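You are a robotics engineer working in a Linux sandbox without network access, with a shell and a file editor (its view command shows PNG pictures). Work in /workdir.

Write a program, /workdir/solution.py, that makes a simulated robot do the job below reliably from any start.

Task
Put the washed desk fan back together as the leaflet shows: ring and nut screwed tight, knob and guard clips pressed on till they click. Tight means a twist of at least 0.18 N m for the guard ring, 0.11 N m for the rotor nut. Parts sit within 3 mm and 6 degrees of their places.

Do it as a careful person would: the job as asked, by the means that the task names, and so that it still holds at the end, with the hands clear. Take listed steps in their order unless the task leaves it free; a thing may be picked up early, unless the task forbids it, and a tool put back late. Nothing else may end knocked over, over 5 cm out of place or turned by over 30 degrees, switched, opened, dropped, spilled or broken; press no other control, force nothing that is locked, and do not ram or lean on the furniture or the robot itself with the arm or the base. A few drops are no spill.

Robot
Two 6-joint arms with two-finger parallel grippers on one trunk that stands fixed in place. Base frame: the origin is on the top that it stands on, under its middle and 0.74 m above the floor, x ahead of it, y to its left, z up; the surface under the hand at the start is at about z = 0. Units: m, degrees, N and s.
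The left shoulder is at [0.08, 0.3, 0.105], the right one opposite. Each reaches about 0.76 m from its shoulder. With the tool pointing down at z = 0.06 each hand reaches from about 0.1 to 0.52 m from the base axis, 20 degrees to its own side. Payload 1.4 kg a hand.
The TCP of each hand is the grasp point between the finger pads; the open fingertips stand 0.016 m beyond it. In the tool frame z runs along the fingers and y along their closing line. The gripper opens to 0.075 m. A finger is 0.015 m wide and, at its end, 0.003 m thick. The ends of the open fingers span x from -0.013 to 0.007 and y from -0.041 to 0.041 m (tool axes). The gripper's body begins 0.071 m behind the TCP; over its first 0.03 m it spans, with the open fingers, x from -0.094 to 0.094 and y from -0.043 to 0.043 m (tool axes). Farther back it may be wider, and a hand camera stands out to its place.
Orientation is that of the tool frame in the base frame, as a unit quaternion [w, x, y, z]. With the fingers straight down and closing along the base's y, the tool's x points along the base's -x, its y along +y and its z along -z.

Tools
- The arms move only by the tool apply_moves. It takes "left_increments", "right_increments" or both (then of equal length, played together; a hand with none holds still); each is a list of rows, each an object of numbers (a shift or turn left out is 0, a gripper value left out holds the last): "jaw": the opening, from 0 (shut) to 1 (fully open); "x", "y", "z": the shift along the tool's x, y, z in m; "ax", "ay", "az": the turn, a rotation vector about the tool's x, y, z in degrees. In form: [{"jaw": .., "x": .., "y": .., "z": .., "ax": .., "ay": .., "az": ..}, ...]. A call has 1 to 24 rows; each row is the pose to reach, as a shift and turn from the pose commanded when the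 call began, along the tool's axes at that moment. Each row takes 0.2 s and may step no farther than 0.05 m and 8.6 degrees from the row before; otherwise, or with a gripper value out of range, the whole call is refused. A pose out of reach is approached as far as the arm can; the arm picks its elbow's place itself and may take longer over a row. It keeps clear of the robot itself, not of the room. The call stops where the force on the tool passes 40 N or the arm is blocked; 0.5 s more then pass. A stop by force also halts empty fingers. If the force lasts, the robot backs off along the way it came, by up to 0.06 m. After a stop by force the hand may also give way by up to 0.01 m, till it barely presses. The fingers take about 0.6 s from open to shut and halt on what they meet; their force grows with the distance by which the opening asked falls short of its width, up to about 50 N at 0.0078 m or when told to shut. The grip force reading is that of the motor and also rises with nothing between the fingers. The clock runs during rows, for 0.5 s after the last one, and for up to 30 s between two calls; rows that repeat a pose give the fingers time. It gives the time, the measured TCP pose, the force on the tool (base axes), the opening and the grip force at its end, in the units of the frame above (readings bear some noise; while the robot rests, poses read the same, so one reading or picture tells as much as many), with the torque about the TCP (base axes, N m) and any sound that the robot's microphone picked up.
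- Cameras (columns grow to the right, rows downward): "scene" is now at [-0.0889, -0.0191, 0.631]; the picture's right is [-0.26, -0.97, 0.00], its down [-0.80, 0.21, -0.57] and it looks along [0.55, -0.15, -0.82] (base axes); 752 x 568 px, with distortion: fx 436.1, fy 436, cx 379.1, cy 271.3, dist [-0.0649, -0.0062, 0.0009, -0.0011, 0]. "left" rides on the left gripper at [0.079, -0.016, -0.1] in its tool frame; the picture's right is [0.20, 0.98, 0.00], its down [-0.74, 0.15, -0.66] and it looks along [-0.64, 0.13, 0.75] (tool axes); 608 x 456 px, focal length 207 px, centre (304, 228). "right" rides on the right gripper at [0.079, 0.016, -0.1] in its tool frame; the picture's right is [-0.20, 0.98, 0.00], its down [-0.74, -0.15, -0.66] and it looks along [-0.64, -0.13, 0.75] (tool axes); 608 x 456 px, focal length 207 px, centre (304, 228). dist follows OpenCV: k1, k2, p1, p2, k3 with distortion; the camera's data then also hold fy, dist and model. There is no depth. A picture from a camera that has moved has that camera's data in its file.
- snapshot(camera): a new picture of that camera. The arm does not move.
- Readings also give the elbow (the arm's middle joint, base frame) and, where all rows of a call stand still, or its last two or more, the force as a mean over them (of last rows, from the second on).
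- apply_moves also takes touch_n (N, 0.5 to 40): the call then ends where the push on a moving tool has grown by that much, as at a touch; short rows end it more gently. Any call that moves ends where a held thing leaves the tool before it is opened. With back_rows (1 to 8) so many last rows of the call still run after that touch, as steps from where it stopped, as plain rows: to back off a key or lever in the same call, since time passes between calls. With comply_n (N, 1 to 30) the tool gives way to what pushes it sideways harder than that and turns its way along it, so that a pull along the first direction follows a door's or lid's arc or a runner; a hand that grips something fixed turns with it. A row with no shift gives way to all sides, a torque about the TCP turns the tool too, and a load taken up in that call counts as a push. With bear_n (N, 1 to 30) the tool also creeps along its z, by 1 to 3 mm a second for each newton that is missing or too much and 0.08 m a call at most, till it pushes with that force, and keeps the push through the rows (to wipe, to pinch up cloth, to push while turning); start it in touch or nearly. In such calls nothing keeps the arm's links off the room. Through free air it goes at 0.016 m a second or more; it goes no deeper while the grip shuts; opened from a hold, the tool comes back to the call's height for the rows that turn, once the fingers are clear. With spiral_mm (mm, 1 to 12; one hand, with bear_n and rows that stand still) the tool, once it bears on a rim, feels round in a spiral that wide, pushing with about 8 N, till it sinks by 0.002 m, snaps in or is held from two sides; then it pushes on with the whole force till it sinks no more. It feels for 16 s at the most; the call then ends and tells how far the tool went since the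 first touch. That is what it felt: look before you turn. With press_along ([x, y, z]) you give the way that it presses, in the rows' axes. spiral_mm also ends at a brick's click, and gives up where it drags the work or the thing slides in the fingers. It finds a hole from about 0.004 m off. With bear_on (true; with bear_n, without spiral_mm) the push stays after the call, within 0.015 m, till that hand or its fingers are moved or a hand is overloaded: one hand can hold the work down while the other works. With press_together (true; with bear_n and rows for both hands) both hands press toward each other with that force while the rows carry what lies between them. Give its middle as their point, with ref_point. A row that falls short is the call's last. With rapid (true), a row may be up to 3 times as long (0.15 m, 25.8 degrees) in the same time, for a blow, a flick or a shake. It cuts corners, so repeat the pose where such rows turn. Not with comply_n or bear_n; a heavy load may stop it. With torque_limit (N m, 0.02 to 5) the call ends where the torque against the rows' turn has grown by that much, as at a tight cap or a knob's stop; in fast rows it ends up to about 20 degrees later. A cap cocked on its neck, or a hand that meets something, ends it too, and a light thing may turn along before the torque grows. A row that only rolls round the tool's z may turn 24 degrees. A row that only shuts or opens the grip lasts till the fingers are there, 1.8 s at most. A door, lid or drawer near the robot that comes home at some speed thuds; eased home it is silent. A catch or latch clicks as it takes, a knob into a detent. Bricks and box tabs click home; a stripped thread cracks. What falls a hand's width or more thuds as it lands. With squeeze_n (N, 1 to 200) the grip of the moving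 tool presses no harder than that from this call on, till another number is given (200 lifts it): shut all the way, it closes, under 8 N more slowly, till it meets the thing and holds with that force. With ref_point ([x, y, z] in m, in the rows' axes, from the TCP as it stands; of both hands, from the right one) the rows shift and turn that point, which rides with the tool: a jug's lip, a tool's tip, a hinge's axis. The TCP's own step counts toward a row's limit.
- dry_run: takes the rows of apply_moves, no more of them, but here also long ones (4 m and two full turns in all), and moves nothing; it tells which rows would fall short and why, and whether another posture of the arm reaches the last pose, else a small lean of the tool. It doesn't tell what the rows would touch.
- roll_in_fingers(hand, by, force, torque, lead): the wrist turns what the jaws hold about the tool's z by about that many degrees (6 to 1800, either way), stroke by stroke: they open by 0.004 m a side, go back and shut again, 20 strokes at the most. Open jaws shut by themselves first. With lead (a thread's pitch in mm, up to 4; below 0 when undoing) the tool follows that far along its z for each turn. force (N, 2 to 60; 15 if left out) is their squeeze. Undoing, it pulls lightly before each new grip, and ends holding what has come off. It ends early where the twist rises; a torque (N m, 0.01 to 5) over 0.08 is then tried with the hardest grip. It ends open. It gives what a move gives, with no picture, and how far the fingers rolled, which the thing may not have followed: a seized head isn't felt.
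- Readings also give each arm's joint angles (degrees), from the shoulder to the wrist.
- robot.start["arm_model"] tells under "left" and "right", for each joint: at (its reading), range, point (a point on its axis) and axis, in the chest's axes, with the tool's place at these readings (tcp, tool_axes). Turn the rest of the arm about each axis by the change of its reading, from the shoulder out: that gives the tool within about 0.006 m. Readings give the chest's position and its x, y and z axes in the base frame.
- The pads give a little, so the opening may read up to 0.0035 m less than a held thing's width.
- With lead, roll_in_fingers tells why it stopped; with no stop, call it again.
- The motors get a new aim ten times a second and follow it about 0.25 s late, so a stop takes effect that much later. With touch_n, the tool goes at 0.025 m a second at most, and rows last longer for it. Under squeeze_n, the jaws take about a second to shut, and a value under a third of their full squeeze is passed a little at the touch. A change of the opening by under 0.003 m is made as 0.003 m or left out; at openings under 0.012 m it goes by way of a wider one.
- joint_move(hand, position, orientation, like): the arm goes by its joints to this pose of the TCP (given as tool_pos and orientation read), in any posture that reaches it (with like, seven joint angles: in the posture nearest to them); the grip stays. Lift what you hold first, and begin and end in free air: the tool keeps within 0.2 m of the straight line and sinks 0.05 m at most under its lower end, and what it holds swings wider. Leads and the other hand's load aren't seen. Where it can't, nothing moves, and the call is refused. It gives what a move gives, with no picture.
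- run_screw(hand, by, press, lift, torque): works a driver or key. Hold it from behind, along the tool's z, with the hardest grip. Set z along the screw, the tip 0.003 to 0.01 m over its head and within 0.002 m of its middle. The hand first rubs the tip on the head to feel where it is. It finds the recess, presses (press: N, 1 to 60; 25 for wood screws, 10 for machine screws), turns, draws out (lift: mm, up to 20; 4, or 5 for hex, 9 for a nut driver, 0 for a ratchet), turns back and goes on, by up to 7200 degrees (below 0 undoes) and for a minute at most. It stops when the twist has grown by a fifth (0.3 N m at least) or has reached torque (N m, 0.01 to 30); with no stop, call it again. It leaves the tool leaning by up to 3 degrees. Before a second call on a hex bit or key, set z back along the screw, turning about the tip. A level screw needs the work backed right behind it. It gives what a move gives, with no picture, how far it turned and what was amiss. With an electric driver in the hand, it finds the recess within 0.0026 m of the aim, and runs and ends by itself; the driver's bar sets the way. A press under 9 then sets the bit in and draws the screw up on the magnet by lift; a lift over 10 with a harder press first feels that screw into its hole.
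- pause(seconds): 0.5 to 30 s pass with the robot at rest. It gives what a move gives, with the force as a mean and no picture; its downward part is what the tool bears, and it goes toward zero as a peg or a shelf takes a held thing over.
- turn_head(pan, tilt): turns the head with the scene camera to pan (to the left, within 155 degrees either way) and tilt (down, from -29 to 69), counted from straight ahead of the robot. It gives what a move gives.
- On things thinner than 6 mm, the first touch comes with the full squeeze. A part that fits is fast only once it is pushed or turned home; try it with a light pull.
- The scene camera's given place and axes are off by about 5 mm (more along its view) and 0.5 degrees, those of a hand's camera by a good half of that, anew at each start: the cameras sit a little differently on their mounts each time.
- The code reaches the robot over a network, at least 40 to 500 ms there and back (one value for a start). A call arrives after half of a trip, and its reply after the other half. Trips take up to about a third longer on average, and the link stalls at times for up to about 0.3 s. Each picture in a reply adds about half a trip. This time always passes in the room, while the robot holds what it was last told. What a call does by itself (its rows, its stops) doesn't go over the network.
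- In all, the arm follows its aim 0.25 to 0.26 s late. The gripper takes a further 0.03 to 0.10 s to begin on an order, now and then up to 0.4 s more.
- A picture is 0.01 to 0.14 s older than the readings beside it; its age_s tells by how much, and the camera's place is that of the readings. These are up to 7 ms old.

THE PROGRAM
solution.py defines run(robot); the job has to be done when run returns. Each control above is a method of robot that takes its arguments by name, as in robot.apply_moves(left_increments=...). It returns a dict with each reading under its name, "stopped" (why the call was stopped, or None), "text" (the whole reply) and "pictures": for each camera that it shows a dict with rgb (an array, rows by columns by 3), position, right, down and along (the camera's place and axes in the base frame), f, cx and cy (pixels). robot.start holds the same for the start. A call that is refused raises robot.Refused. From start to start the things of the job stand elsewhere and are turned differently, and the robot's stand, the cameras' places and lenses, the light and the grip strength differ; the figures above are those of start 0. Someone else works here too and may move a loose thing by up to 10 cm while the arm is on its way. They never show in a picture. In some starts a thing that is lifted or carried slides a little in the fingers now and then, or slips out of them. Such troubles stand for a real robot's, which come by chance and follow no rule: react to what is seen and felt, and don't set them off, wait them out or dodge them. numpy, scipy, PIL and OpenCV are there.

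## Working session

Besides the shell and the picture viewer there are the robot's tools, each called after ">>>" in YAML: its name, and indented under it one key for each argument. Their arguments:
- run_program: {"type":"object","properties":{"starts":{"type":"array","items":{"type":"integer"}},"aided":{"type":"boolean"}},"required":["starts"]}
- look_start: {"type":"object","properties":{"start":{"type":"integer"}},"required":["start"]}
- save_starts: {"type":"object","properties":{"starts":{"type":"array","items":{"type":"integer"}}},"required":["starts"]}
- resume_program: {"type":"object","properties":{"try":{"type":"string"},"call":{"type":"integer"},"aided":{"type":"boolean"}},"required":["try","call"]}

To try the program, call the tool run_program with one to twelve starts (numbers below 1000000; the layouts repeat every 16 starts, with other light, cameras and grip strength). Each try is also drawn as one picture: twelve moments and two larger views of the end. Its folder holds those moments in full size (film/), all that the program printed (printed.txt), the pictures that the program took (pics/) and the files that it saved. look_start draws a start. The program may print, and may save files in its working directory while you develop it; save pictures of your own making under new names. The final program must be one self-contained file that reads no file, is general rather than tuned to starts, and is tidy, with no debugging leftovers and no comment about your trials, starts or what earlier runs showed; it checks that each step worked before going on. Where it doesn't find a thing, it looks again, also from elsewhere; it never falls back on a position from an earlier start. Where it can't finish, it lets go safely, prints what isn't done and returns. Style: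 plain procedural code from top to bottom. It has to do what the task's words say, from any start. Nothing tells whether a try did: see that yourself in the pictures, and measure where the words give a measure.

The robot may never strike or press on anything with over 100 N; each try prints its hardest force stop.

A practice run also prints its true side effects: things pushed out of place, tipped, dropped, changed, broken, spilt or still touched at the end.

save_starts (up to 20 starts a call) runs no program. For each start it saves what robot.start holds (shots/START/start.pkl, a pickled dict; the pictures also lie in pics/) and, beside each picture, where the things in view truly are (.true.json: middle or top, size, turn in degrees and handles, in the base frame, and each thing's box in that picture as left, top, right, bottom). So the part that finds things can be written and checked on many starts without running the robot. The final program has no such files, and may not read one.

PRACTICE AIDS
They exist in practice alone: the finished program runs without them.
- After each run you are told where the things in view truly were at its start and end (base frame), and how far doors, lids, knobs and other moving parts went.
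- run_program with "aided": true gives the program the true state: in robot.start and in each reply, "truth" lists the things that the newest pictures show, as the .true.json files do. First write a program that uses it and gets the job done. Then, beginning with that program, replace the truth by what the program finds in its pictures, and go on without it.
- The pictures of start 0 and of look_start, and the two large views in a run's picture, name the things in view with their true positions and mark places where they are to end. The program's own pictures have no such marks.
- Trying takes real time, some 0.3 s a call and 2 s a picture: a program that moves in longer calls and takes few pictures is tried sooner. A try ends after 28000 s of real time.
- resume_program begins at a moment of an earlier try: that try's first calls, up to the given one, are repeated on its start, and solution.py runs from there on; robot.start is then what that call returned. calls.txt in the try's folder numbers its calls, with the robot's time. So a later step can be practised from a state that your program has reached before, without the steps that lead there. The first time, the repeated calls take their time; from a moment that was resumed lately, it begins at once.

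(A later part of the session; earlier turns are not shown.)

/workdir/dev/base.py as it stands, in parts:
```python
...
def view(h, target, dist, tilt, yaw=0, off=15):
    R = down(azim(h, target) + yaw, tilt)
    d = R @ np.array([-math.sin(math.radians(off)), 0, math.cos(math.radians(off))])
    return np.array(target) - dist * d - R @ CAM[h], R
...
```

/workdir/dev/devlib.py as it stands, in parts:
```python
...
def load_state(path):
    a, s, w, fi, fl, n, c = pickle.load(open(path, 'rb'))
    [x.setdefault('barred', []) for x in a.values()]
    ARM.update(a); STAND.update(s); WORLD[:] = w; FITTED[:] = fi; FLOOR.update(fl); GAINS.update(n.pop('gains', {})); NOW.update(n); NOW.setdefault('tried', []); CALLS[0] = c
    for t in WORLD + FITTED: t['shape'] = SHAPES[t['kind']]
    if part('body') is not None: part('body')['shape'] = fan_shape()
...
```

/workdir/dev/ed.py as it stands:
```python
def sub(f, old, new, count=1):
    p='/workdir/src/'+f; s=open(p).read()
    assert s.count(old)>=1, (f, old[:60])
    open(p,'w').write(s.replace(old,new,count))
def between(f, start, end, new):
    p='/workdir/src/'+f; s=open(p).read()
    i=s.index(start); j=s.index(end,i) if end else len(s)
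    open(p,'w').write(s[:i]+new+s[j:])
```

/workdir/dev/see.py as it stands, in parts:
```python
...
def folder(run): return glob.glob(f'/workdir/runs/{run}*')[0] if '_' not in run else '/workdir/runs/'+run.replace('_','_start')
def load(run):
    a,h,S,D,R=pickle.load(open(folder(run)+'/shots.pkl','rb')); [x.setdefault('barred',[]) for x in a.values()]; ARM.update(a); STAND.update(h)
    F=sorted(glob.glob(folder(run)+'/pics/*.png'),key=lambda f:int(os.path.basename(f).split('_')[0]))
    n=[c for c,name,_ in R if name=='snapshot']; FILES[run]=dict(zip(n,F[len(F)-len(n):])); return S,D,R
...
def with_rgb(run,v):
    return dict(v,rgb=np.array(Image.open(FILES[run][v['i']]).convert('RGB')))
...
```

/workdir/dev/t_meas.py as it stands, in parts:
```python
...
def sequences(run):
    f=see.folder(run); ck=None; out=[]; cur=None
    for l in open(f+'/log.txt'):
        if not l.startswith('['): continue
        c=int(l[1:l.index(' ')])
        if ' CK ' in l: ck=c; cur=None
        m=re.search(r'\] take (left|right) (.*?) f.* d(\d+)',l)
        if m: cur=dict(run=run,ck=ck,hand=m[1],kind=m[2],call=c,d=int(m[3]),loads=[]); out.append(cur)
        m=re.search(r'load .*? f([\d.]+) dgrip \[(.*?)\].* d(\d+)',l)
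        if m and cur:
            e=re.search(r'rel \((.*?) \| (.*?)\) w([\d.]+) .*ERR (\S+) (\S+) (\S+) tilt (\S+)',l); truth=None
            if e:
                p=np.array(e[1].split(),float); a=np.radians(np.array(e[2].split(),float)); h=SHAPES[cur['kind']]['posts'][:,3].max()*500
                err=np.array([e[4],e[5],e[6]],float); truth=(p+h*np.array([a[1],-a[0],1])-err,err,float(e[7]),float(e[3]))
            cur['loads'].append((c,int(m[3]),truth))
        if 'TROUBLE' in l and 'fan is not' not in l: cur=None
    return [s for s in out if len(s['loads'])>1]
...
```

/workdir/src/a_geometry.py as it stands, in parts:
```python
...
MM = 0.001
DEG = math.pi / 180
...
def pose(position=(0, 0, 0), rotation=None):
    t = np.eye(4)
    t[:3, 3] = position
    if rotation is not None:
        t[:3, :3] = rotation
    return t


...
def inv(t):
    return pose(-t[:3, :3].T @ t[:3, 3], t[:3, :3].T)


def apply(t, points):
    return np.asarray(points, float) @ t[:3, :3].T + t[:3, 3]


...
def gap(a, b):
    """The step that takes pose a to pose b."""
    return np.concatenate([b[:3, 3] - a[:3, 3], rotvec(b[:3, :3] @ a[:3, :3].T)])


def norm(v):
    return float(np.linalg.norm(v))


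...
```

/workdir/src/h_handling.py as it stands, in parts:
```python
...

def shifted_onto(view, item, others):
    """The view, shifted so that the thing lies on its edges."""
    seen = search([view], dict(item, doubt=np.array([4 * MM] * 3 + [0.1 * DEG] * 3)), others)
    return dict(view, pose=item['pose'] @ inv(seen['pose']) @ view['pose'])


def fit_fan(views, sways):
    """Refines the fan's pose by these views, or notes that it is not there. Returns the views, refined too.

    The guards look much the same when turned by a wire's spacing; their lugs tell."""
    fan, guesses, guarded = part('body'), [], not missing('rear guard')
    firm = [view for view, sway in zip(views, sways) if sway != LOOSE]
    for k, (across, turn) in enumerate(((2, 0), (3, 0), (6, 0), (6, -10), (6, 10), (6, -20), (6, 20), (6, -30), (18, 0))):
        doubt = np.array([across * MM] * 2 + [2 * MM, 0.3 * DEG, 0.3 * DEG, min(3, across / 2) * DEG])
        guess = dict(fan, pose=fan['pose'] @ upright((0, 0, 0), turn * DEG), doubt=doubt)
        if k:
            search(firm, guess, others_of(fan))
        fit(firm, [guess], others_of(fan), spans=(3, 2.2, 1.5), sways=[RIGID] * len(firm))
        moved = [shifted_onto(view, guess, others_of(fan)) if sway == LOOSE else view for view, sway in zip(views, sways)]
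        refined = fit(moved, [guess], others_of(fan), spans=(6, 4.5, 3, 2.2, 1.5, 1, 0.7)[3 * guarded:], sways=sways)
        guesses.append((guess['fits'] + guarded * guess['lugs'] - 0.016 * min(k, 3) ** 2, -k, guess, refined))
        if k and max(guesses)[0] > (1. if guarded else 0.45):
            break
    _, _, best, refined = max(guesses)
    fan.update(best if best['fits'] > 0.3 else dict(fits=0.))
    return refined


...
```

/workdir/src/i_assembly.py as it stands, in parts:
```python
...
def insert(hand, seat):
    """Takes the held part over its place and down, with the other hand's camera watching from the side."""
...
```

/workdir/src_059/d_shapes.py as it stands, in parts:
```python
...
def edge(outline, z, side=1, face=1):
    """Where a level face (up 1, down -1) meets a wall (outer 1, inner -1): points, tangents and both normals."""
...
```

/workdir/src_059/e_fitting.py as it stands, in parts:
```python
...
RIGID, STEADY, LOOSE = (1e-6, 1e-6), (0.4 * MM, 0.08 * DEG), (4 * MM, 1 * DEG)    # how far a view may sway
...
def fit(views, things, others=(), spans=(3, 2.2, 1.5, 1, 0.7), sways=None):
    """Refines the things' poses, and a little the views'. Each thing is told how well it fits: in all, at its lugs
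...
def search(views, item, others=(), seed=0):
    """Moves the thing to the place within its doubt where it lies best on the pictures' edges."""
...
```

```bash
cd /workdir && cat > dev/t_reg.py <<'EOF'
# how far the watcher's view is moved by each measure
import sys; sys.path.insert(0,'/workdir/dev')
import t_meas, devlib, see
from devlib import *
for run in sys.argv[2:]:
    S,D,R=see.load(run)
    for s in t_meas.sequences(run):
        if s['kind'].split()[0] not in sys.argv[1].split(','): continue
        print(run, s['call'])
        for c,d,truth in s['loads']:
            if c-1 not in S: continue
            v=D[d][0][-1]; raw=S[c]; t=D[d][1]
            p=t[0]['pose'][:3,3]
            print('  ',c,d,'shift at part', (apply(v['pose']@inv(raw['pose']),p)-p)*1e3, 'turn', gap(raw['pose'],v['pose'])[3:]/DEG, 'dist %.0f'%(1e3*norm(p-v['pose'][:3,3])), truth and (truth[1], truth[3]))
EOF
OMP_NUM_THREADS=1 python3 dev/t_reg.py knob 064_290 049_186 047_160 058_287 2>&1 | cut -c1-200
```

```text
064_290 131
   137 44 shift at part [ 7.8   7.01 -0.33] turn [0.24 0.05 0.09] dist 192 (array([ 1.2, -0.7, -0.1]), 0.52)
   143 54 shift at part [ 5.46 -3.93 -3.09] turn [ 0.05  0.03 -0.04] dist 197 (array([-0.2, -1.3, -0.4]), 0.76)
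   148 59 shift at part [ 7.09 -4.82 -2.84] turn [ 0.06  0.02 -0.09] dist 192 (array([-0.3, -0.5, -0.4]), 0.84)
   153 64 shift at part [ 5.47 -3.57 -2.17] turn [ 0.02 -0.   -0.14] dist 196 (array([-0.7, -1. , -0.6]), 0.82)
   156 74 shift at part [-10.18   0.03   3.86] turn [ 0.32  0.26 -0.02] dist 202 (array([-1. , -2.7,  1. ]), 0.3)
   159 79 shift at part [ 4.63 -2.2  -1.53] turn [-0.13  0.09 -0.02] dist 198 (array([ 0.4, -1.1, -0.1]), 0.78)
   165 89 shift at part [-11.39   1.91   7.08] turn [-0.24  0.1  -0.05] dist 220 (array([ 0.2, -2.1,  1. ]), 0.39)
   171 94 shift at part [ 6.29 -3.81 -2.22] turn [-0.08  0.01 -0.04] dist 195 (array([ 0.1, -0.7,  0.4]), 0.86)
   177 99 shift at part [ 5.41 -1.77 -2.26] turn [-0.27  0.05 -0.17] dist 198 (array([ 1. , -1.1,  0.1]), 0.79)
   180 109 shift at part [-4.2  -2.79 -9.2 ] turn [ 0.15 -0.06  0.03] dist 195 (array([ 2.7,  1.4, -1.7]), 0.43)
   185 119 shift at part [-0.27  0.74 -2.4 ] turn [0.25 0.19 0.03] dist 201 (array([  0.2,  -2.8, -10.7]), 0.3)
049_186 97
   104 25 shift at part [ 2.43 -3.76 -0.94] turn [1.36 0.1  0.34] dist 280 (array([1.4, 0.8, 0.9]), 0.66)
   109 35 shift at part [ 2.72 -3.39 -0.61] turn [1.08 0.33 0.38] dist 281 (array([-0.6, -0.4, -1.4]), 0.47)
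   114 45 shift at part [ 1.84 -3.07 -0.11] turn [0.87 0.47 0.35] dist 281 (array([-2.1, -0.5, -3.3]), 0.58)
   119 55 shift at part [ 3.49 -2.84 -0.16] turn [0.7  0.37 0.56] dist 279 (array([-0.5, -0.2, -1.3]), 0.34)
   125 65 shift at part [ 2.6  -2.75 -0.8 ] turn [0.96 0.46 0.4 ] dist 280 (array([-2.5, -1.4, -2.9]), 0.49)
   128 75 shift at part [ 3.69 -2.05 -1.07] turn [0.64 0.26 0.53] dist 283 (array([-1.2,  0.2, -1.7]), 0.51)
   131 85 shift at part [ 3.72 -2.58 -0.39] turn [0.67 0.34 0.41] dist 281 (array([-3.2, -1.4, -3.3]), 0.53)
   137 95 shift at part [ 2.61 -3.19 -0.95] turn [0.98 0.31 0.48] dist 279 (array([-3.1, -0.7, -3. ]), 0.32)
   140 105 shift at part [ 2.27 -2.72 -1.24] turn [0.81 0.43 0.47] dist 276 (array([-0.7, -0.6, -1.6]), 0.47)
   143 115 shift at part [ 2.63 -3.29 -0.59] turn [0.83 0.35 0.46] dist 280 (array([ 0. ,  0.4, -1.8]), 0.34)
   149 125 shift at part [ 3.29 -3.18 -0.02] turn [0.54 0.48 0.35] dist 278 (array([-2.2, -1.5, -3.9]), 0.58)
   155 135 shift at part [ 2.34 -2.91 -0.45] turn [0.86 0.53 0.38] dist 280 (array([-2.2, -0.8, -3.2]), 0.34)
   158 145 shift at part [ 1.95 -3.31 -1.35] turn [0.81 0.56 0.43] dist 281 (array([-0.3, -0. , -1.6]), 0.56)
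   162 155 shift at part [ 2.35 -4.88 -2.14] turn [0.76 0.54 0.47] dist 280 (array([-0.1,  0.1, -1.6]), 0.47)
   165 165 shift at part [ 2.51 -3.87 -0.83] turn [0.78 0.58 0.41] dist 280 (array([-1.6,  0. , -2.9]), 0.42)
   168 175 shift at part [ 2.64 -3.89 -0.77] turn [0.71 0.62 0.55] dist 278 (array([-2.5, -1.3, -3. ]), 0.49)
   171 185 shift at part [ 3.11 -2.97 -0.71] turn [0.45 0.64 0.51] dist 277 (array([-0.4,  0.3, -1. ]), 0.51)
   174 195 shift at part [ 3.5  -3.41 -0.15] turn [0.46 0.5  0.59] dist 278 (array([ 0.2, -0.2, -1. ]), 0.38)
   180 205 shift at part [ 3.54 -4.   -0.55] turn [0.5  0.49 0.72] dist 279 (array([-2.3, -1.1, -4.1]), 0.57)
   183 215 shift at part [ 3.47 -3.36 -0.14] turn [0.54 0.39 0.64] dist 280 (array([-2.8, -1. , -3. ]), 0.38)
   189 225 shift at part [ 3.64 -2.9  -0.49] turn [0.52 0.51 0.46] dist 281 (array([-3.1, -0.9, -3.7]), 0.3)
   192 235 shift at part [ 2.41 -1.73 -0.37] turn [0.43 0.67 0.33] dist 284 (array([-2. , -0.2, -2.7]), 0.42)
   196 245 shift at part [ 2.52 -3.39 -0.99] turn [0.37 0.64 0.37] dist 286 (array([-1.9, -0.5, -2.8]), 0.41)
   199 255 shift at part [ 2.86 -3.37 -0.2 ] turn [0.64 0.55 0.59] dist 281 (array([-1.6, -0.5, -2.8]), 0.4)
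   204 265 shift at part [ 2.71 -2.48  0.68] turn [0.31 0.72 0.35] dist 282 (array([-1.1,  0.1, -2.7]), 0.36)
   207 275 shift at part [ 2.89 -2.8   0.61] turn [0.28 0.81 0.44] dist 286 (array([ 1. ,  0.5, -1.2]), 0.57)
   210 285 shift at part [ 2.44 -4.78 -0.35] turn [0.66 0.92 0.49] dist 280 (array([ 0.6,  0. , -1.4]), 0.4)
   215 295 shift at part [ 3.03 -3.15  0.27] turn [0.38 0.91 0.48] dist 279 (array([-0.8, -0.3, -2.5]), 0.54)
   218 305 shift at part [ 2.41 -3.41  0.15] turn [0.33 0.92 0.48] dist 280 (array([-1.6, -0.6, -4. ]), 0.52)
   223 315 shift at part [ 2.29 -2.33  0.17] turn [0.45 0.73 0.48] dist 281 (array([-1.9, -1. , -3.5]), 0.32)
   226 325 shift at part [ 2.12 -1.74 -0.18] turn [0.39 0.84 0.33] dist 276 (array([ 0.8,  0.4, -0.1]), 0.6)
   230 335 shift at part [ 1.91 -4.75 -2.32] turn [0.88 0.49 0.35] dist 283 (array([1.3, 1.4, 0.6]), 0.46)
047_160 118
   125 39 shift at part [0.82 0.21 1.62] turn [ 0.07  0.21 -0.16] dist 280 (array([ 0.2,  0.8, -0.4]), 0.56)
   132 49 shift at part [ 1.11 -0.47  1.62] turn [ 0.06  0.26 -0.2 ] dist 285 (array([ 0.7,  0.5, -0. ]), 0.63)
   135 59 shift at part [ 1.59 -0.76  1.39] turn [ 0.13  0.32 -0.4 ] dist 285 (array([0.7, 1.5, 0.4]), 0.4)
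   138 69 shift at part [ 1.6  -0.71  0.22] turn [ 0.03  0.28 -0.45] dist 284 (array([ 0.4,  0.3, -0.4]), 0.44)
058_287 97
   103 23 shift at part [ 2.49  1.51 -1.74] turn [-0.09  0.03 -0.03] dist 222 (array([ 0.3,  0. , -1. ]), 0.87)
   108 28 shift at part [-1.52 -4.22  0.12] turn [ 0.02  0.22 -0.07] dist 228 (array([-0.1,  0.8, -0.4]), 0.83)
   111 38 shift at part [-10.11   0.87  -8.19] turn [ 0.2   0.06 -0.  ] dist 229 (array([-0.5,  1.1,  1.2]), 0.36)
   114 48 shift at part [-10.36   0.31 -10.64] turn [-0.12  0.15 -0.  ] dist 227 (array([ 3.4, -2.4, -3.2]), 0.57)
   117 54 shift at part [ 3.89  4.07 -1.93] turn [-0.14 -0.05  0.05] dist 218 (array([ 0.7, -0.2, -1.1]), 0.85)
   123 59 shift at part [ 0.5  -2.36 -0.59] turn [0.05 0.16 0.02] dist 225 (array([ 0.9, -0.4,  0.1]), 0.95)
   126 69 shift at part [-9.97  0.5  -8.96] turn [ 0.12  0.12 -0.04] dist 229 (array([-0.2,  0.1, -0.5]), 0.3)
   131 74 shift at part [-0.27  0.   -0.64] turn [-0.05  0.04  0.02] dist 227 (array([-0.5,  1. ,  0.1]), 0.83)
```

```bash
cd /workdir && cat > dev/t_reg2.py <<'EOF'
# the registrations of the watcher's view that each guess of fit_fan came to
import sys; sys.path.insert(0,'/workdir/dev')
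import t_meas, devlib, see
from devlib import *
for run in sys.argv[2:]:
    S,D,R=see.load(run)
    for s in t_meas.sequences(run):
        if s['kind'].split()[0] not in sys.argv[1].split(','): continue
        print(run, s['call']); load_state(see.folder(run)+'/ck_%d.pkl'%s['ck'])
        prev=s['d']
        for c,d,truth in s['loads']:
            if c-1 in S:
                raw=S[c]; out=[]
                for k in range(prev+1,d+1):
                    vs,t,o=D[k]
                    if len(vs)==2 and t[0]['kind']=='body':
                        v=see.with_rgb(run,vs[1]); p=D[d][1][0]['pose'][:3,3]
                        g=dict(t[0],doubt=np.full(6,1e-6)); fit([v],[g],o,spans=(0.7,),sways=[RIGID])
                        out.append('%s f%.2f own %.2f'%(((apply(v['pose']@inv(raw['pose']),p)-p)*1e3).round(0),t[0]['fits'],g['fits']))
                print('  ',c,' | '.join(out), truth and truth[3])
            prev=d
EOF
OMP_NUM_THREADS=1 python3 dev/t_reg2.py knob 064_290 058_287 2>&1 | cut -c1-200
```

```text
064_290 131
   137 [ 8.  7. -0.] f0.64 own 0.21 | [12.  2. -3.] f0.65 own 0.18 0.52
   143 [ 5. -4. -3.] f0.71 own 0.75 | [ 3. -1. -2.] f0.72 own 0.81 0.76
   148 [ 7. -5. -3.] f0.81 own 0.76 | [ 7. -5. -3.] f0.81 own 0.76 0.84
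   153 [ 5. -4. -2.] f0.84 own 0.75 | [ 6. -4. -2.] f0.84 own 0.75 0.82
   156 [-10.   0.   4.] f0.83 own 0.39 | [-10.   0.   4.] f0.83 own 0.39 0.3
   159 [ 5. -2. -2.] f0.84 own 0.87 | [ 5. -3. -2.] f0.84 own 0.87 0.78
   165 [-11.   2.   7.] f0.81 own 0.47 | [-10.  -0.   6.] f0.81 own 0.41 0.39
   171 [ 6. -4. -3.] f0.82 own 0.71 | [ 7. -5. -3.] f0.81 own 0.73 0.86
   177 [ 5. -2. -3.] f0.78 own 0.73 | [ 5. -1. -3.] f0.78 own 0.73 0.79
   180 [-4. -3. -9.] f0.84 own 0.40 | [-7. -0. -8.] f0.85 own 0.28 0.43
   185 [-0.  1. -3.] f0.82 own 0.25 | [-0.  1. -3.] f0.83 own 0.25 0.3
058_287 97
   103 [ 3.  1. -2.] f0.85 own 0.88 | [ 2.  1. -2.] f0.81 own 0.83 0.87
   108 [-1. -4.  0.] f0.86 own 0.83 | [-3. -5.  0.] f0.85 own 0.85 0.83
   111 [-10.   1.  -8.] f0.92 own 0.40 | [-10.   1.  -9.] f0.88 own 0.40 0.36
   114 [-10.   0. -11.] f0.86 own 0.62 | [-10.   0. -10.] f0.86 own 0.56 0.57
   117 [ 4.  4. -2.] f0.80 own 0.95 | [ 3.  3. -2.] f0.79 own 0.96 0.85
   123 [ 1. -2. -1.] f0.86 own 1.00 | [-3. -9. -2.] f0.84 own 0.86 0.95
   126 [-10.   1.  -9.] f0.88 own 0.44 | [-11.   1. -10.] f0.89 own 0.44 0.3
   131 [ 0.  0. -0.] f1.00 own 0.00 | [ 0.  0. -0.] f1.00 own 0.00 0.83
```

```bash
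cd /workdir && rm -rf src_064 && cp -r src src_064 && grep -l "ERR" runs/0[456]*/log.txt | sed 's/runs\///; s/_start/_/; s/\/log.txt//' | awk -F_ '$1>=47' | tr '\n' ' ' > /tmp/aided.txt; cat /tmp/aided.txt; echo; cat dev/ed.py; python3 - <<'EOF'
import sys; sys.path.insert(0,'/workdir/dev')
from ed import sub
sub('h_handling.py', '''    """The view, shifted so that the thing lies on its edges."""
    seen = search([view], dict(item, doubt=np.array([4 * MM] * 3 + [0.1 * DEG] * 3)), others)
    return dict(view, pose=item['pose'] @ inv(seen['pose']) @ view['pose'])
''', '''    """The view, shifted so that the thing lies on its edges. A wide search may stray to a neighbouring edge."""
    guesses = []
    for k, across in enumerate((4, 2, 0.7)):
        seen = search([view], dict(item, doubt=np.array([across * MM] * 3 + [0.1 * DEG] * 3)), others, k)
        seen['doubt'][:3] = 4 * MM
        fit([view], [seen], others, spans=(4, 3, 2.2, 1.5, 1), sways=[RIGID])
        guesses.append((seen['fits'], -k, seen['pose']))
    return dict(view, pose=item['pose'] @ inv(max(guesses)[2]) @ view['pose'])
''')
EOF
(OMP_NUM_THREADS=1 FAN_SRC=/workdir/src_064 V=1 python3 dev/t_meas.py knob 064_290 058_287 > /tmp/old.txt 2>&1 &  OMP_NUM_THREADS=1 V=1 python3 dev/t_meas.py knob 064_290 058_287 > /tmp/new.txt 2>&1; wait); cat /tmp/old.txt /tmp/new.txt
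```

```text
047_160 047_161 047_162 047_172 047_173 047_175 048_163 048_164 048_165 048_166 048_168 048_169 048_171 048_176 049_174 049_180 049_183 049_186 049_187 049_192 051_187 053_224 053_226 053_227 053_230 053_234 053_235 053_237 053_238 053_239 058_237 058_265 058_271 058_281 058_282 058_283 058_285 058_287 059_265 059_288 059_289 059_290 059_291 059_292 059_293 059_294 061_301 062_301 063_265 064_290 064_296 064_301 
def sub(f, old, new, count=1):
    p='/workdir/src/'+f; s=open(p).read()
    assert s.count(old)>=1, (f, old[:60])
    open(p,'w').write(s.replace(old,new,count))
def between(f, start, end, new):
    p='/workdir/src/'+f; s=open(p).read()
    i=s.index(start); j=s.index(end,i) if end else len(s)
    open(p,'w').write(s[:i]+new+s[j:])
064_290  131 knob  n11 lost 0 | err mean  1.3  0.1  0.7 max 12.3 sd 3.9 tilt 37 (old max 11.1 sd 3.5) | f 0.42 w 0.32/0.71 (old 0.76) fan 0.68 l 0.47 | 0.9s
    137 [ 1.8  0.1 -0.1] tilt -0 f 0.63 w 0.43 fan 0.68 l 0.47
    143 [ 1.3 -0.8 -0.1] tilt 0 f 0.83 w 0.75 fan 0.72 l 0.72
    148 [ 1.1 -0.1 -0.5] tilt -1 f 0.78 w 0.71 fan 0.82 l 0.74
    153 [ 0.6 -0.7 -0.6] tilt -1 f 0.80 w 0.73 fan 0.84 l 0.75
    156 [ 0.1 -1.9  0.9] tilt 0 f 0.63 w 0.35 fan 0.82 l 0.85
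    159 [ 0.7 -1.1 -0.1] tilt -1 f 0.82 w 0.80 fan 0.84 l 0.81
    165 [ 0.3 -2.2  1.1] tilt -1 f 0.68 w 0.44 fan 0.81 l 0.76
    171 [ 0.  -0.6  0.3] tilt -2 f 0.86 w 0.82 fan 0.82 l 0.70
    177 [ 1.  -1.1  0. ] tilt -1 f 0.83 w 0.80 fan 0.79 l 0.76
    180 [ 2.8  1.8 -1.8] tilt 0 f 0.54 w 0.32 fan 0.84 l 0.69
    185 [4.3 7.7 8.5] tilt -37 f 0.42 w 0.40 fan 0.82 l 0.94
058_287   97 knob  n 8 lost 0 | err mean  0.6 -0.1 -0.6 max 5.2 sd 1.9 tilt  1 (old max 5.2 sd 2.0) | f 0.69 w 0.29/0.82 (old 0.83) fan 0.81 l 0.35 | 0.7s
    103 [ 0.4 -0.6 -0.6] tilt 1 f 0.94 w 0.94 fan 0.87 l 0.86
    108 [ 0.4  0.4 -0.6] tilt -0 f 0.92 w 0.87 fan 0.84 l 0.76
    111 [-0.2  1.   1.2] tilt -0 f 0.69 w 0.34 fan 0.93 l 0.81
    114 [ 3.  -2.4 -3.6] tilt -0 f 0.69 w 0.52 fan 0.86 l 0.75
    117 [ 0.8  0.  -0.9] tilt -1 f 0.92 w 0.90 fan 0.81 l 0.92
    123 [ 1.  -0.4 -0.1] tilt -1 f 0.90 w 0.83 fan 0.87 l 0.87
    126 [-0.2  0.1 -0.5] tilt -0 f 0.69 w 0.29 fan 0.90 l 0.77
    131 [-0.5  1.1  0.2] tilt -0 f 0.89 w 0.82 fan 1.00 l 0.35
064_290  131 knob  n11 lost 0 | err mean  0.4 -1.6  0.5 max 5.3 sd 1.5 tilt 34 (old max 11.1 sd 3.5) | f 0.31 w 0.34/0.83 (old 0.76) fan 0.71 l 0.63 | 0.9s
    137 [ 1.  -1.5  0.4] tilt -1 f 0.89 w 0.88 fan 0.71 l 0.63
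    143 [ 0.8 -1.5  0.1] tilt 1 f 0.87 w 0.83 fan 0.72 l 0.73
    148 [ 0.4 -1.2 -0.3] tilt -1 f 0.83 w 0.84 fan 0.82 l 0.75
    153 [-0.  -1.6 -0.5] tilt -1 f 0.81 w 0.85 fan 0.84 l 0.75
    156 [-0.3 -2.3  0.9] tilt -0 f 0.62 w 0.34 fan 0.82 l 0.85
    159 [ 0.6 -1.1 -0.1] tilt -1 f 0.82 w 0.78 fan 0.84 l 0.82
    165 [ 0.6 -1.3  0.6] tilt -1 f 0.92 w 0.93 fan 0.82 l 0.79
    171 [ 0.3 -0.6  0.4] tilt -1 f 0.90 w 0.90 fan 0.82 l 0.71
    177 [ 1.  -1.2  0.2] tilt -0 f 0.86 w 0.80 fan 0.79 l 0.76
    180 [ 1.  -1.5 -0. ] tilt 0 f 0.82 w 0.79 fan 0.85 l 0.75
    185 [-1.1 -3.6  3.7] tilt -34 f 0.31 w 0.35 fan 0.82 l 0.93
058_287   97 knob  n 8 lost 0 | err mean  0.5  0.0 -0.3 max 1.3 sd 0.6 tilt  1 (old max 5.2 sd 2.0) | f 0.70 w 0.37/0.89 (old 0.83) fan 0.80 l 0.35 | 0.8s
    103 [ 0.4 -0.6 -0.7] tilt 1 f 0.94 w 0.94 fan 0.87 l 0.87
    108 [ 0.5  0.4 -0.7] tilt -0 f 0.94 w 0.90 fan 0.86 l 0.80
    111 [0.7 0.2 0.3] tilt -0 f 0.85 w 0.71 fan 0.99 l 0.98
    114 [0.1 0.4 0. ] tilt -0 f 0.89 w 0.81 fan 0.92 l 0.88
    117 [ 0.8 -0.1 -1. ] tilt -1 f 0.91 w 0.88 fan 0.80 l 0.89
    123 [ 0.9 -0.4  0. ] tilt -1 f 0.94 w 0.92 fan 0.85 l 0.83
    126 [ 0.2 -0.2 -0.5] tilt -0 f 0.95 w 0.92 fan 0.95 l 0.91
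    131 [ 0.1  0.7 -0.1] tilt -0 f 0.70 w 0.37 fan 1.00 l 0.35
```

```bash
cd /workdir && rm -rf /tmp/vA /tmp/vB && cp -r src /tmp/vA && python3 - <<'EOF'
import sys; sys.path.insert(0,'/workdir/dev')
from ed import sub, between
between('h_handling.py', 'def shifted_onto', 'def fit_fan', '''def shifted_onto(view, item, others):
    """The view, shifted so that the thing lies on its edges. A wide search may stray to a neighbouring edge, so narrow
    ones round about are tried as well."""
    guesses = []
    for k, (right, down) in enumerate(((0, 0), (0, 0), (5, 0), (-5, 0), (0, 5), (0, -5))):
        start = pose(view['pose'][:3, :2] @ [right, down] * MM) @ item['pose']
        seen = search([view], dict(item, pose=start, doubt=np.repeat([(1 if k else 4) * MM, 0.1 * DEG], 3)), others)
        seen['doubt'][:3] = 4 * MM
        fit([view], [seen], others, spans=(4, 3, 2.2, 1.5, 1), sways=[RIGID])
        guesses.append((seen['fits'], -k, seen['pose']))
        if k and max(guesses)[0] > 0.7:
            break
    return dict(view, pose=item['pose'] @ inv(max(guesses)[2]) @ view['pose'])


''')
EOF
cp -r src /tmp/vB; R=$(cat /tmp/aided.txt | sed 's/06[123]_[0-9]*//g'); (OMP_NUM_THREADS=1 FAN_SRC=/workdir/src_064 V=1 timeout 560 python3 dev/t_meas.py knob $R > /tmp/old.txt 2>&1 &  OMP_NUM_THREADS=1 FAN_SRC=/tmp/vB V=1 timeout 560 python3 dev/t_meas.py knob $R > /tmp/new.txt 2>&1; wait); grep -c knob /tmp/old.txt /tmp/new.txt; tail -3 /tmp/new.txt
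```

```text
/tmp/old.txt:48
/tmp/new.txt:48
    148 [ 0.  -0.5  0.2] tilt 1 f 0.93 w 0.94 fan 0.84 l 0.80
    155 [ 0.1 -0.3 -0.1] tilt 1 f 0.83 w 0.85 fan 0.85 l 0.82
    158 [ 0.3 -0.1  0.7] tilt -0 f 0.87 w 0.82 fan 0.86 l 0.82
```

```bash
cd /workdir && cat > dev/cmp.py <<'EOF'
import re, sys, numpy as np
def rows(f):
    out={}; cur=None
    for l in open(f):
        m=re.match(r'(\d+_\d+) +(\d+) (\S+)',l)
        if m: cur=m[1]+':'+m[2]; continue
        m=re.match(r' +(\d+) \[ *(\S+) +(\S+) +(\S+) *\] tilt (\S+) f (\S+) w (\S+)',l)
        if m: out[cur,int(m[1])]=np.array(m.groups()[1:],float)
    return out
A,B=rows(sys.argv[1]),rows(sys.argv[2]); keys=[k for k in A if k in B]
for name,X in (('old',A),('new',B)):
    V=np.array([X[k] for k in keys]); e=np.linalg.norm(V[:,:2],axis=1)
    print(name,len(X),len(keys),'xy err pct',np.percentile(e,[50,90,97,100]).round(2),'z',np.percentile(abs(V[:,2]),[50,90,97,100]).round(2),'w<.45',(V[:,5]<.45).sum(),'w med',np.median(V[:,5]),'>2.5mm',(e>2.5).sum())
for k in keys:
    a,b=A[k],B[k]
    if abs(np.linalg.norm(a[:3])-np.linalg.norm(b[:3]))>1.3: print('  ',k,a,b)
EOF
python3 dev/cmp.py /tmp/old.txt /tmp/new.txt; grep -h "lost [1-9]" /tmp/old.txt /tmp/new.txt | cut -c1-150; awk '/knob/{s+=$NF+0;n++}END{print s/n}' /tmp/old.txt;  awk '/knob/{s+=$NF+0;n++}END{print s/n}' /tmp/new.txt
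```

```text
old 299 299 xy err pct [1.12 1.95 2.51 8.82] z [0.4  1.   2.21 8.5 ] w<.45 19 w med 0.76 >2.5mm 10
new 299 299 xy err pct [1.06 1.97 2.87 7.35] z [0.4 0.9 1.3 3.2] w<.45 10 w med 0.77 >2.5mm 15
   ('047_161:95', 266) [-0.4   1.4  -2.4   3.    0.68  0.5 ] [ 0.4  -0.   -0.4   1.    0.82  0.55]
   ('048_168:97', 110) [ 2.4  -3.2   2.7  -0.    0.81  0.54] [ 0.7  -0.1  -0.1  -1.    0.9   0.93]
   ('048_171:98', 130) [ 0.8  -2.   -2.8   1.    0.71  0.45] [-1.1   0.2  -0.2   0.    0.84  0.72]
   ('049_186:97', 192) [ 0.5   0.6   0.   -0.    0.85  0.62] [1.5  1.3  0.8  1.   0.88 0.74]
   ('053_230:130', 157) [ 0.7  -0.   -1.4   1.    0.84  0.74] [-1.9  -7.1  -1.8   1.    0.81  0.67]
   ('058_271:97', 118) [ 2.    0.3  -2.5   1.    0.68  0.52] [ 0.5   1.   -0.6   1.    0.89  0.91]
   ('058_287:97', 114) [ 3.   -2.4  -3.6  -0.    0.69  0.52] [ 0.2   0.3  -0.1  -0.    0.89  0.81]
   ('064_290:131', 185) [  4.3    7.7    8.5  -37.     0.42   0.4 ] [ -1.4   -6.9    2.1  -26.     0.33   0.31]
0.8
1.16042
```

```bash
cd /workdir && R=$(cat /tmp/aided.txt | sed 's/06[123]_[0-9]*//g'); (OMP_NUM_THREADS=1 FAN_SRC=/tmp/vA V=1 timeout 560 python3 dev/t_meas.py knob $R > /tmp/newA.txt 2>&1 & OMP_NUM_THREADS=1 FAN_SRC=/tmp/vB V=1 DRAW=260 COLS=6 N=18 python3 dev/t_meas.py knob 053_230:130; wait);  python3 dev/cmp.py /tmp/old.txt /tmp/newA.txt; python3 - <<'EOF'
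import sys; sys.argv=['x','/tmp/old.txt','/tmp/new.txt']
import io,contextlib
with contextlib.redirect_stdout(io.StringIO()): exec(open('/workdir/dev/cmp.py').read())
for k in keys:
    if max(np.linalg.norm(A[k][:2]),np.linalg.norm(B[k][:2]))>2.5: print(k,A[k],B[k])
EOF
```

```text
053_230  130 knob  n 5 lost 0 | err mean -1.0 -2.3 -0.4 max 7.5 sd 2.5 tilt  1 (old max 6.6 sd 2.3) | f 0.78 w 0.67/0.71 (old 0.70) fan 0.87 l 0.35 | 0.8s
    136 [-0.5 -1.2 -0.1] tilt -0 f 0.94 w 0.99 fan 0.87 l 0.81
    143 [-0.5 -1.   0.1] tilt 1 f 0.78 w 0.71 fan 0.89 l 0.88
    149 [-0.5 -1.2  0.2] tilt -1 f 0.86 w 0.83 fan 0.91 l 0.90
    152 [-1.4 -1.3 -0.7] tilt 1 f 0.81 w 0.70 fan 0.92 l 0.57
    157 [-1.9 -7.1 -1.8] tilt 1 f 0.81 w 0.67 fan 0.93 l 0.35
old 299 299 xy err pct [1.12 1.95 2.51 8.82] z [0.4  1.   2.21 8.5 ] w<.45 19 w med 0.76 >2.5mm 10
new 299 299 xy err pct [1.06 1.91 2.33 4.24] z [0.4  0.9  1.31 3.7 ] w<.45 8 w med 0.78 >2.5mm 7
   ('047_161:95', 266) [-0.4   1.4  -2.4   3.    0.68  0.5 ] [ 0.4   0.   -0.4   1.    0.8   0.48]
   ('048_168:97', 110) [ 2.4  -3.2   2.7  -0.    0.81  0.54] [ 0.7  -0.   -0.1  -1.    0.83  0.66]
   ('048_171:98', 130) [ 0.8  -2.   -2.8   1.    0.71  0.45] [-1.1   0.3  -0.2  -0.    0.84  0.69]
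   ('048_171:98', 133) [ 0.4  -1.2  -2.    2.    0.74  0.59] [-0.7  -0.1  -0.6   2.    0.83  0.75]
   ('049_187:101', 130) [-1.4  -2.5  -3.5  -0.    0.77  0.6 ] [-0.5   0.6  -1.5   0.    0.76  0.61]
   ('058_271:97', 118) [ 2.    0.3  -2.5   1.    0.68  0.52] [ 0.3   1.3  -0.5   1.    0.81  0.71]
   ('058_287:97', 114) [ 3.   -2.4  -3.6  -0.    0.69  0.52] [ 0.1   0.4   0.   -0.    0.89  0.81]
   ('064_290:131', 180) [ 2.8   1.8  -1.8   0.    0.54  0.32] [ 1.   -1.5  -0.    0.    0.82  0.79]
   ('064_290:131', 185) [  4.3    7.7    8.5  -37.     0.42   0.4 ] [ -1.1   -3.6    3.7  -34.     0.31   0.35]
('048_168:97', 110) [ 2.4  -3.2   2.7  -0.    0.81  0.54] [ 0.7  -0.1  -0.1  -1.    0.9   0.93]
('048_171:98', 120) [ 1.5  -2.2  -3.1  -0.    0.67  0.33] [-3.    2.8   1.8   2.    0.73  0.5 ]
('049_186:97', 165) [ 1.8   1.4  -0.2  -1.    0.89  0.68] [ 2.2   1.8   0.3  -1.    0.89  0.74]
('049_186:97', 180) [ 1.6   0.8  -0.2   1.    0.87  0.67] [2.5  1.4  0.6  1.   0.9  0.76]
('049_186:97', 183) [1.7  0.8  0.6  1.   0.87 0.65] [2.4  1.7  1.3  1.   0.89 0.7 ]
('049_186:97', 199) [1.4  0.6  0.3  1.   0.86 0.62] [2.3  1.3  0.9  0.   0.87 0.68]
('049_186:97', 204) [1.7  1.7  1.1  1.   0.85 0.64] [2.   1.9  1.2  1.   0.84 0.63]
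('049_186:97', 207) [2.1  1.4  0.5  1.   0.84 0.62] [2.2  1.6  0.6  1.   0.83 0.63]
('049_186:97', 215) [2.2  1.2  0.4  1.   0.8  0.49] [2.8  1.7  1.   1.   0.88 0.77]
('049_186:97', 218) [ 2.3   1.4  -0.1   1.    0.84  0.64] [2.8  1.8  0.4  1.   0.85 0.65]
('049_187:101', 130) [-1.4  -2.5  -3.5  -0.    0.77  0.6 ] [-4.8   0.9   0.1  -0.    0.77  0.44]
('053_230:130', 157) [ 0.7  -0.   -1.4   1.    0.84  0.74] [-1.9  -7.1  -1.8   1.    0.81  0.67]
('058_271:97', 123) [ 1.4   1.   -2.2   0.    0.74  0.49] [-1.5   2.8   1.    3.    0.75  0.58]
('058_287:97', 114) [ 3.   -2.4  -3.6  -0.    0.69  0.52] [ 0.2   0.3  -0.1  -0.    0.89  0.81]
('059_290:98', 116) [ 0.3   2.7  -1.3   1.    0.61  0.21] [ 0.5   2.5  -1.4   2.    0.7   0.64]
('064_290:131', 180) [ 2.8   1.8  -1.8   0.    0.54  0.32] [ 0.7  -2.8   1.5   5.    0.63  0.5 ]
('064_290:131', 185) [  4.3    7.7    8.5  -37.     0.42   0.4 ] [ -1.4   -6.9    2.1  -26.     0.33   0.31]
```

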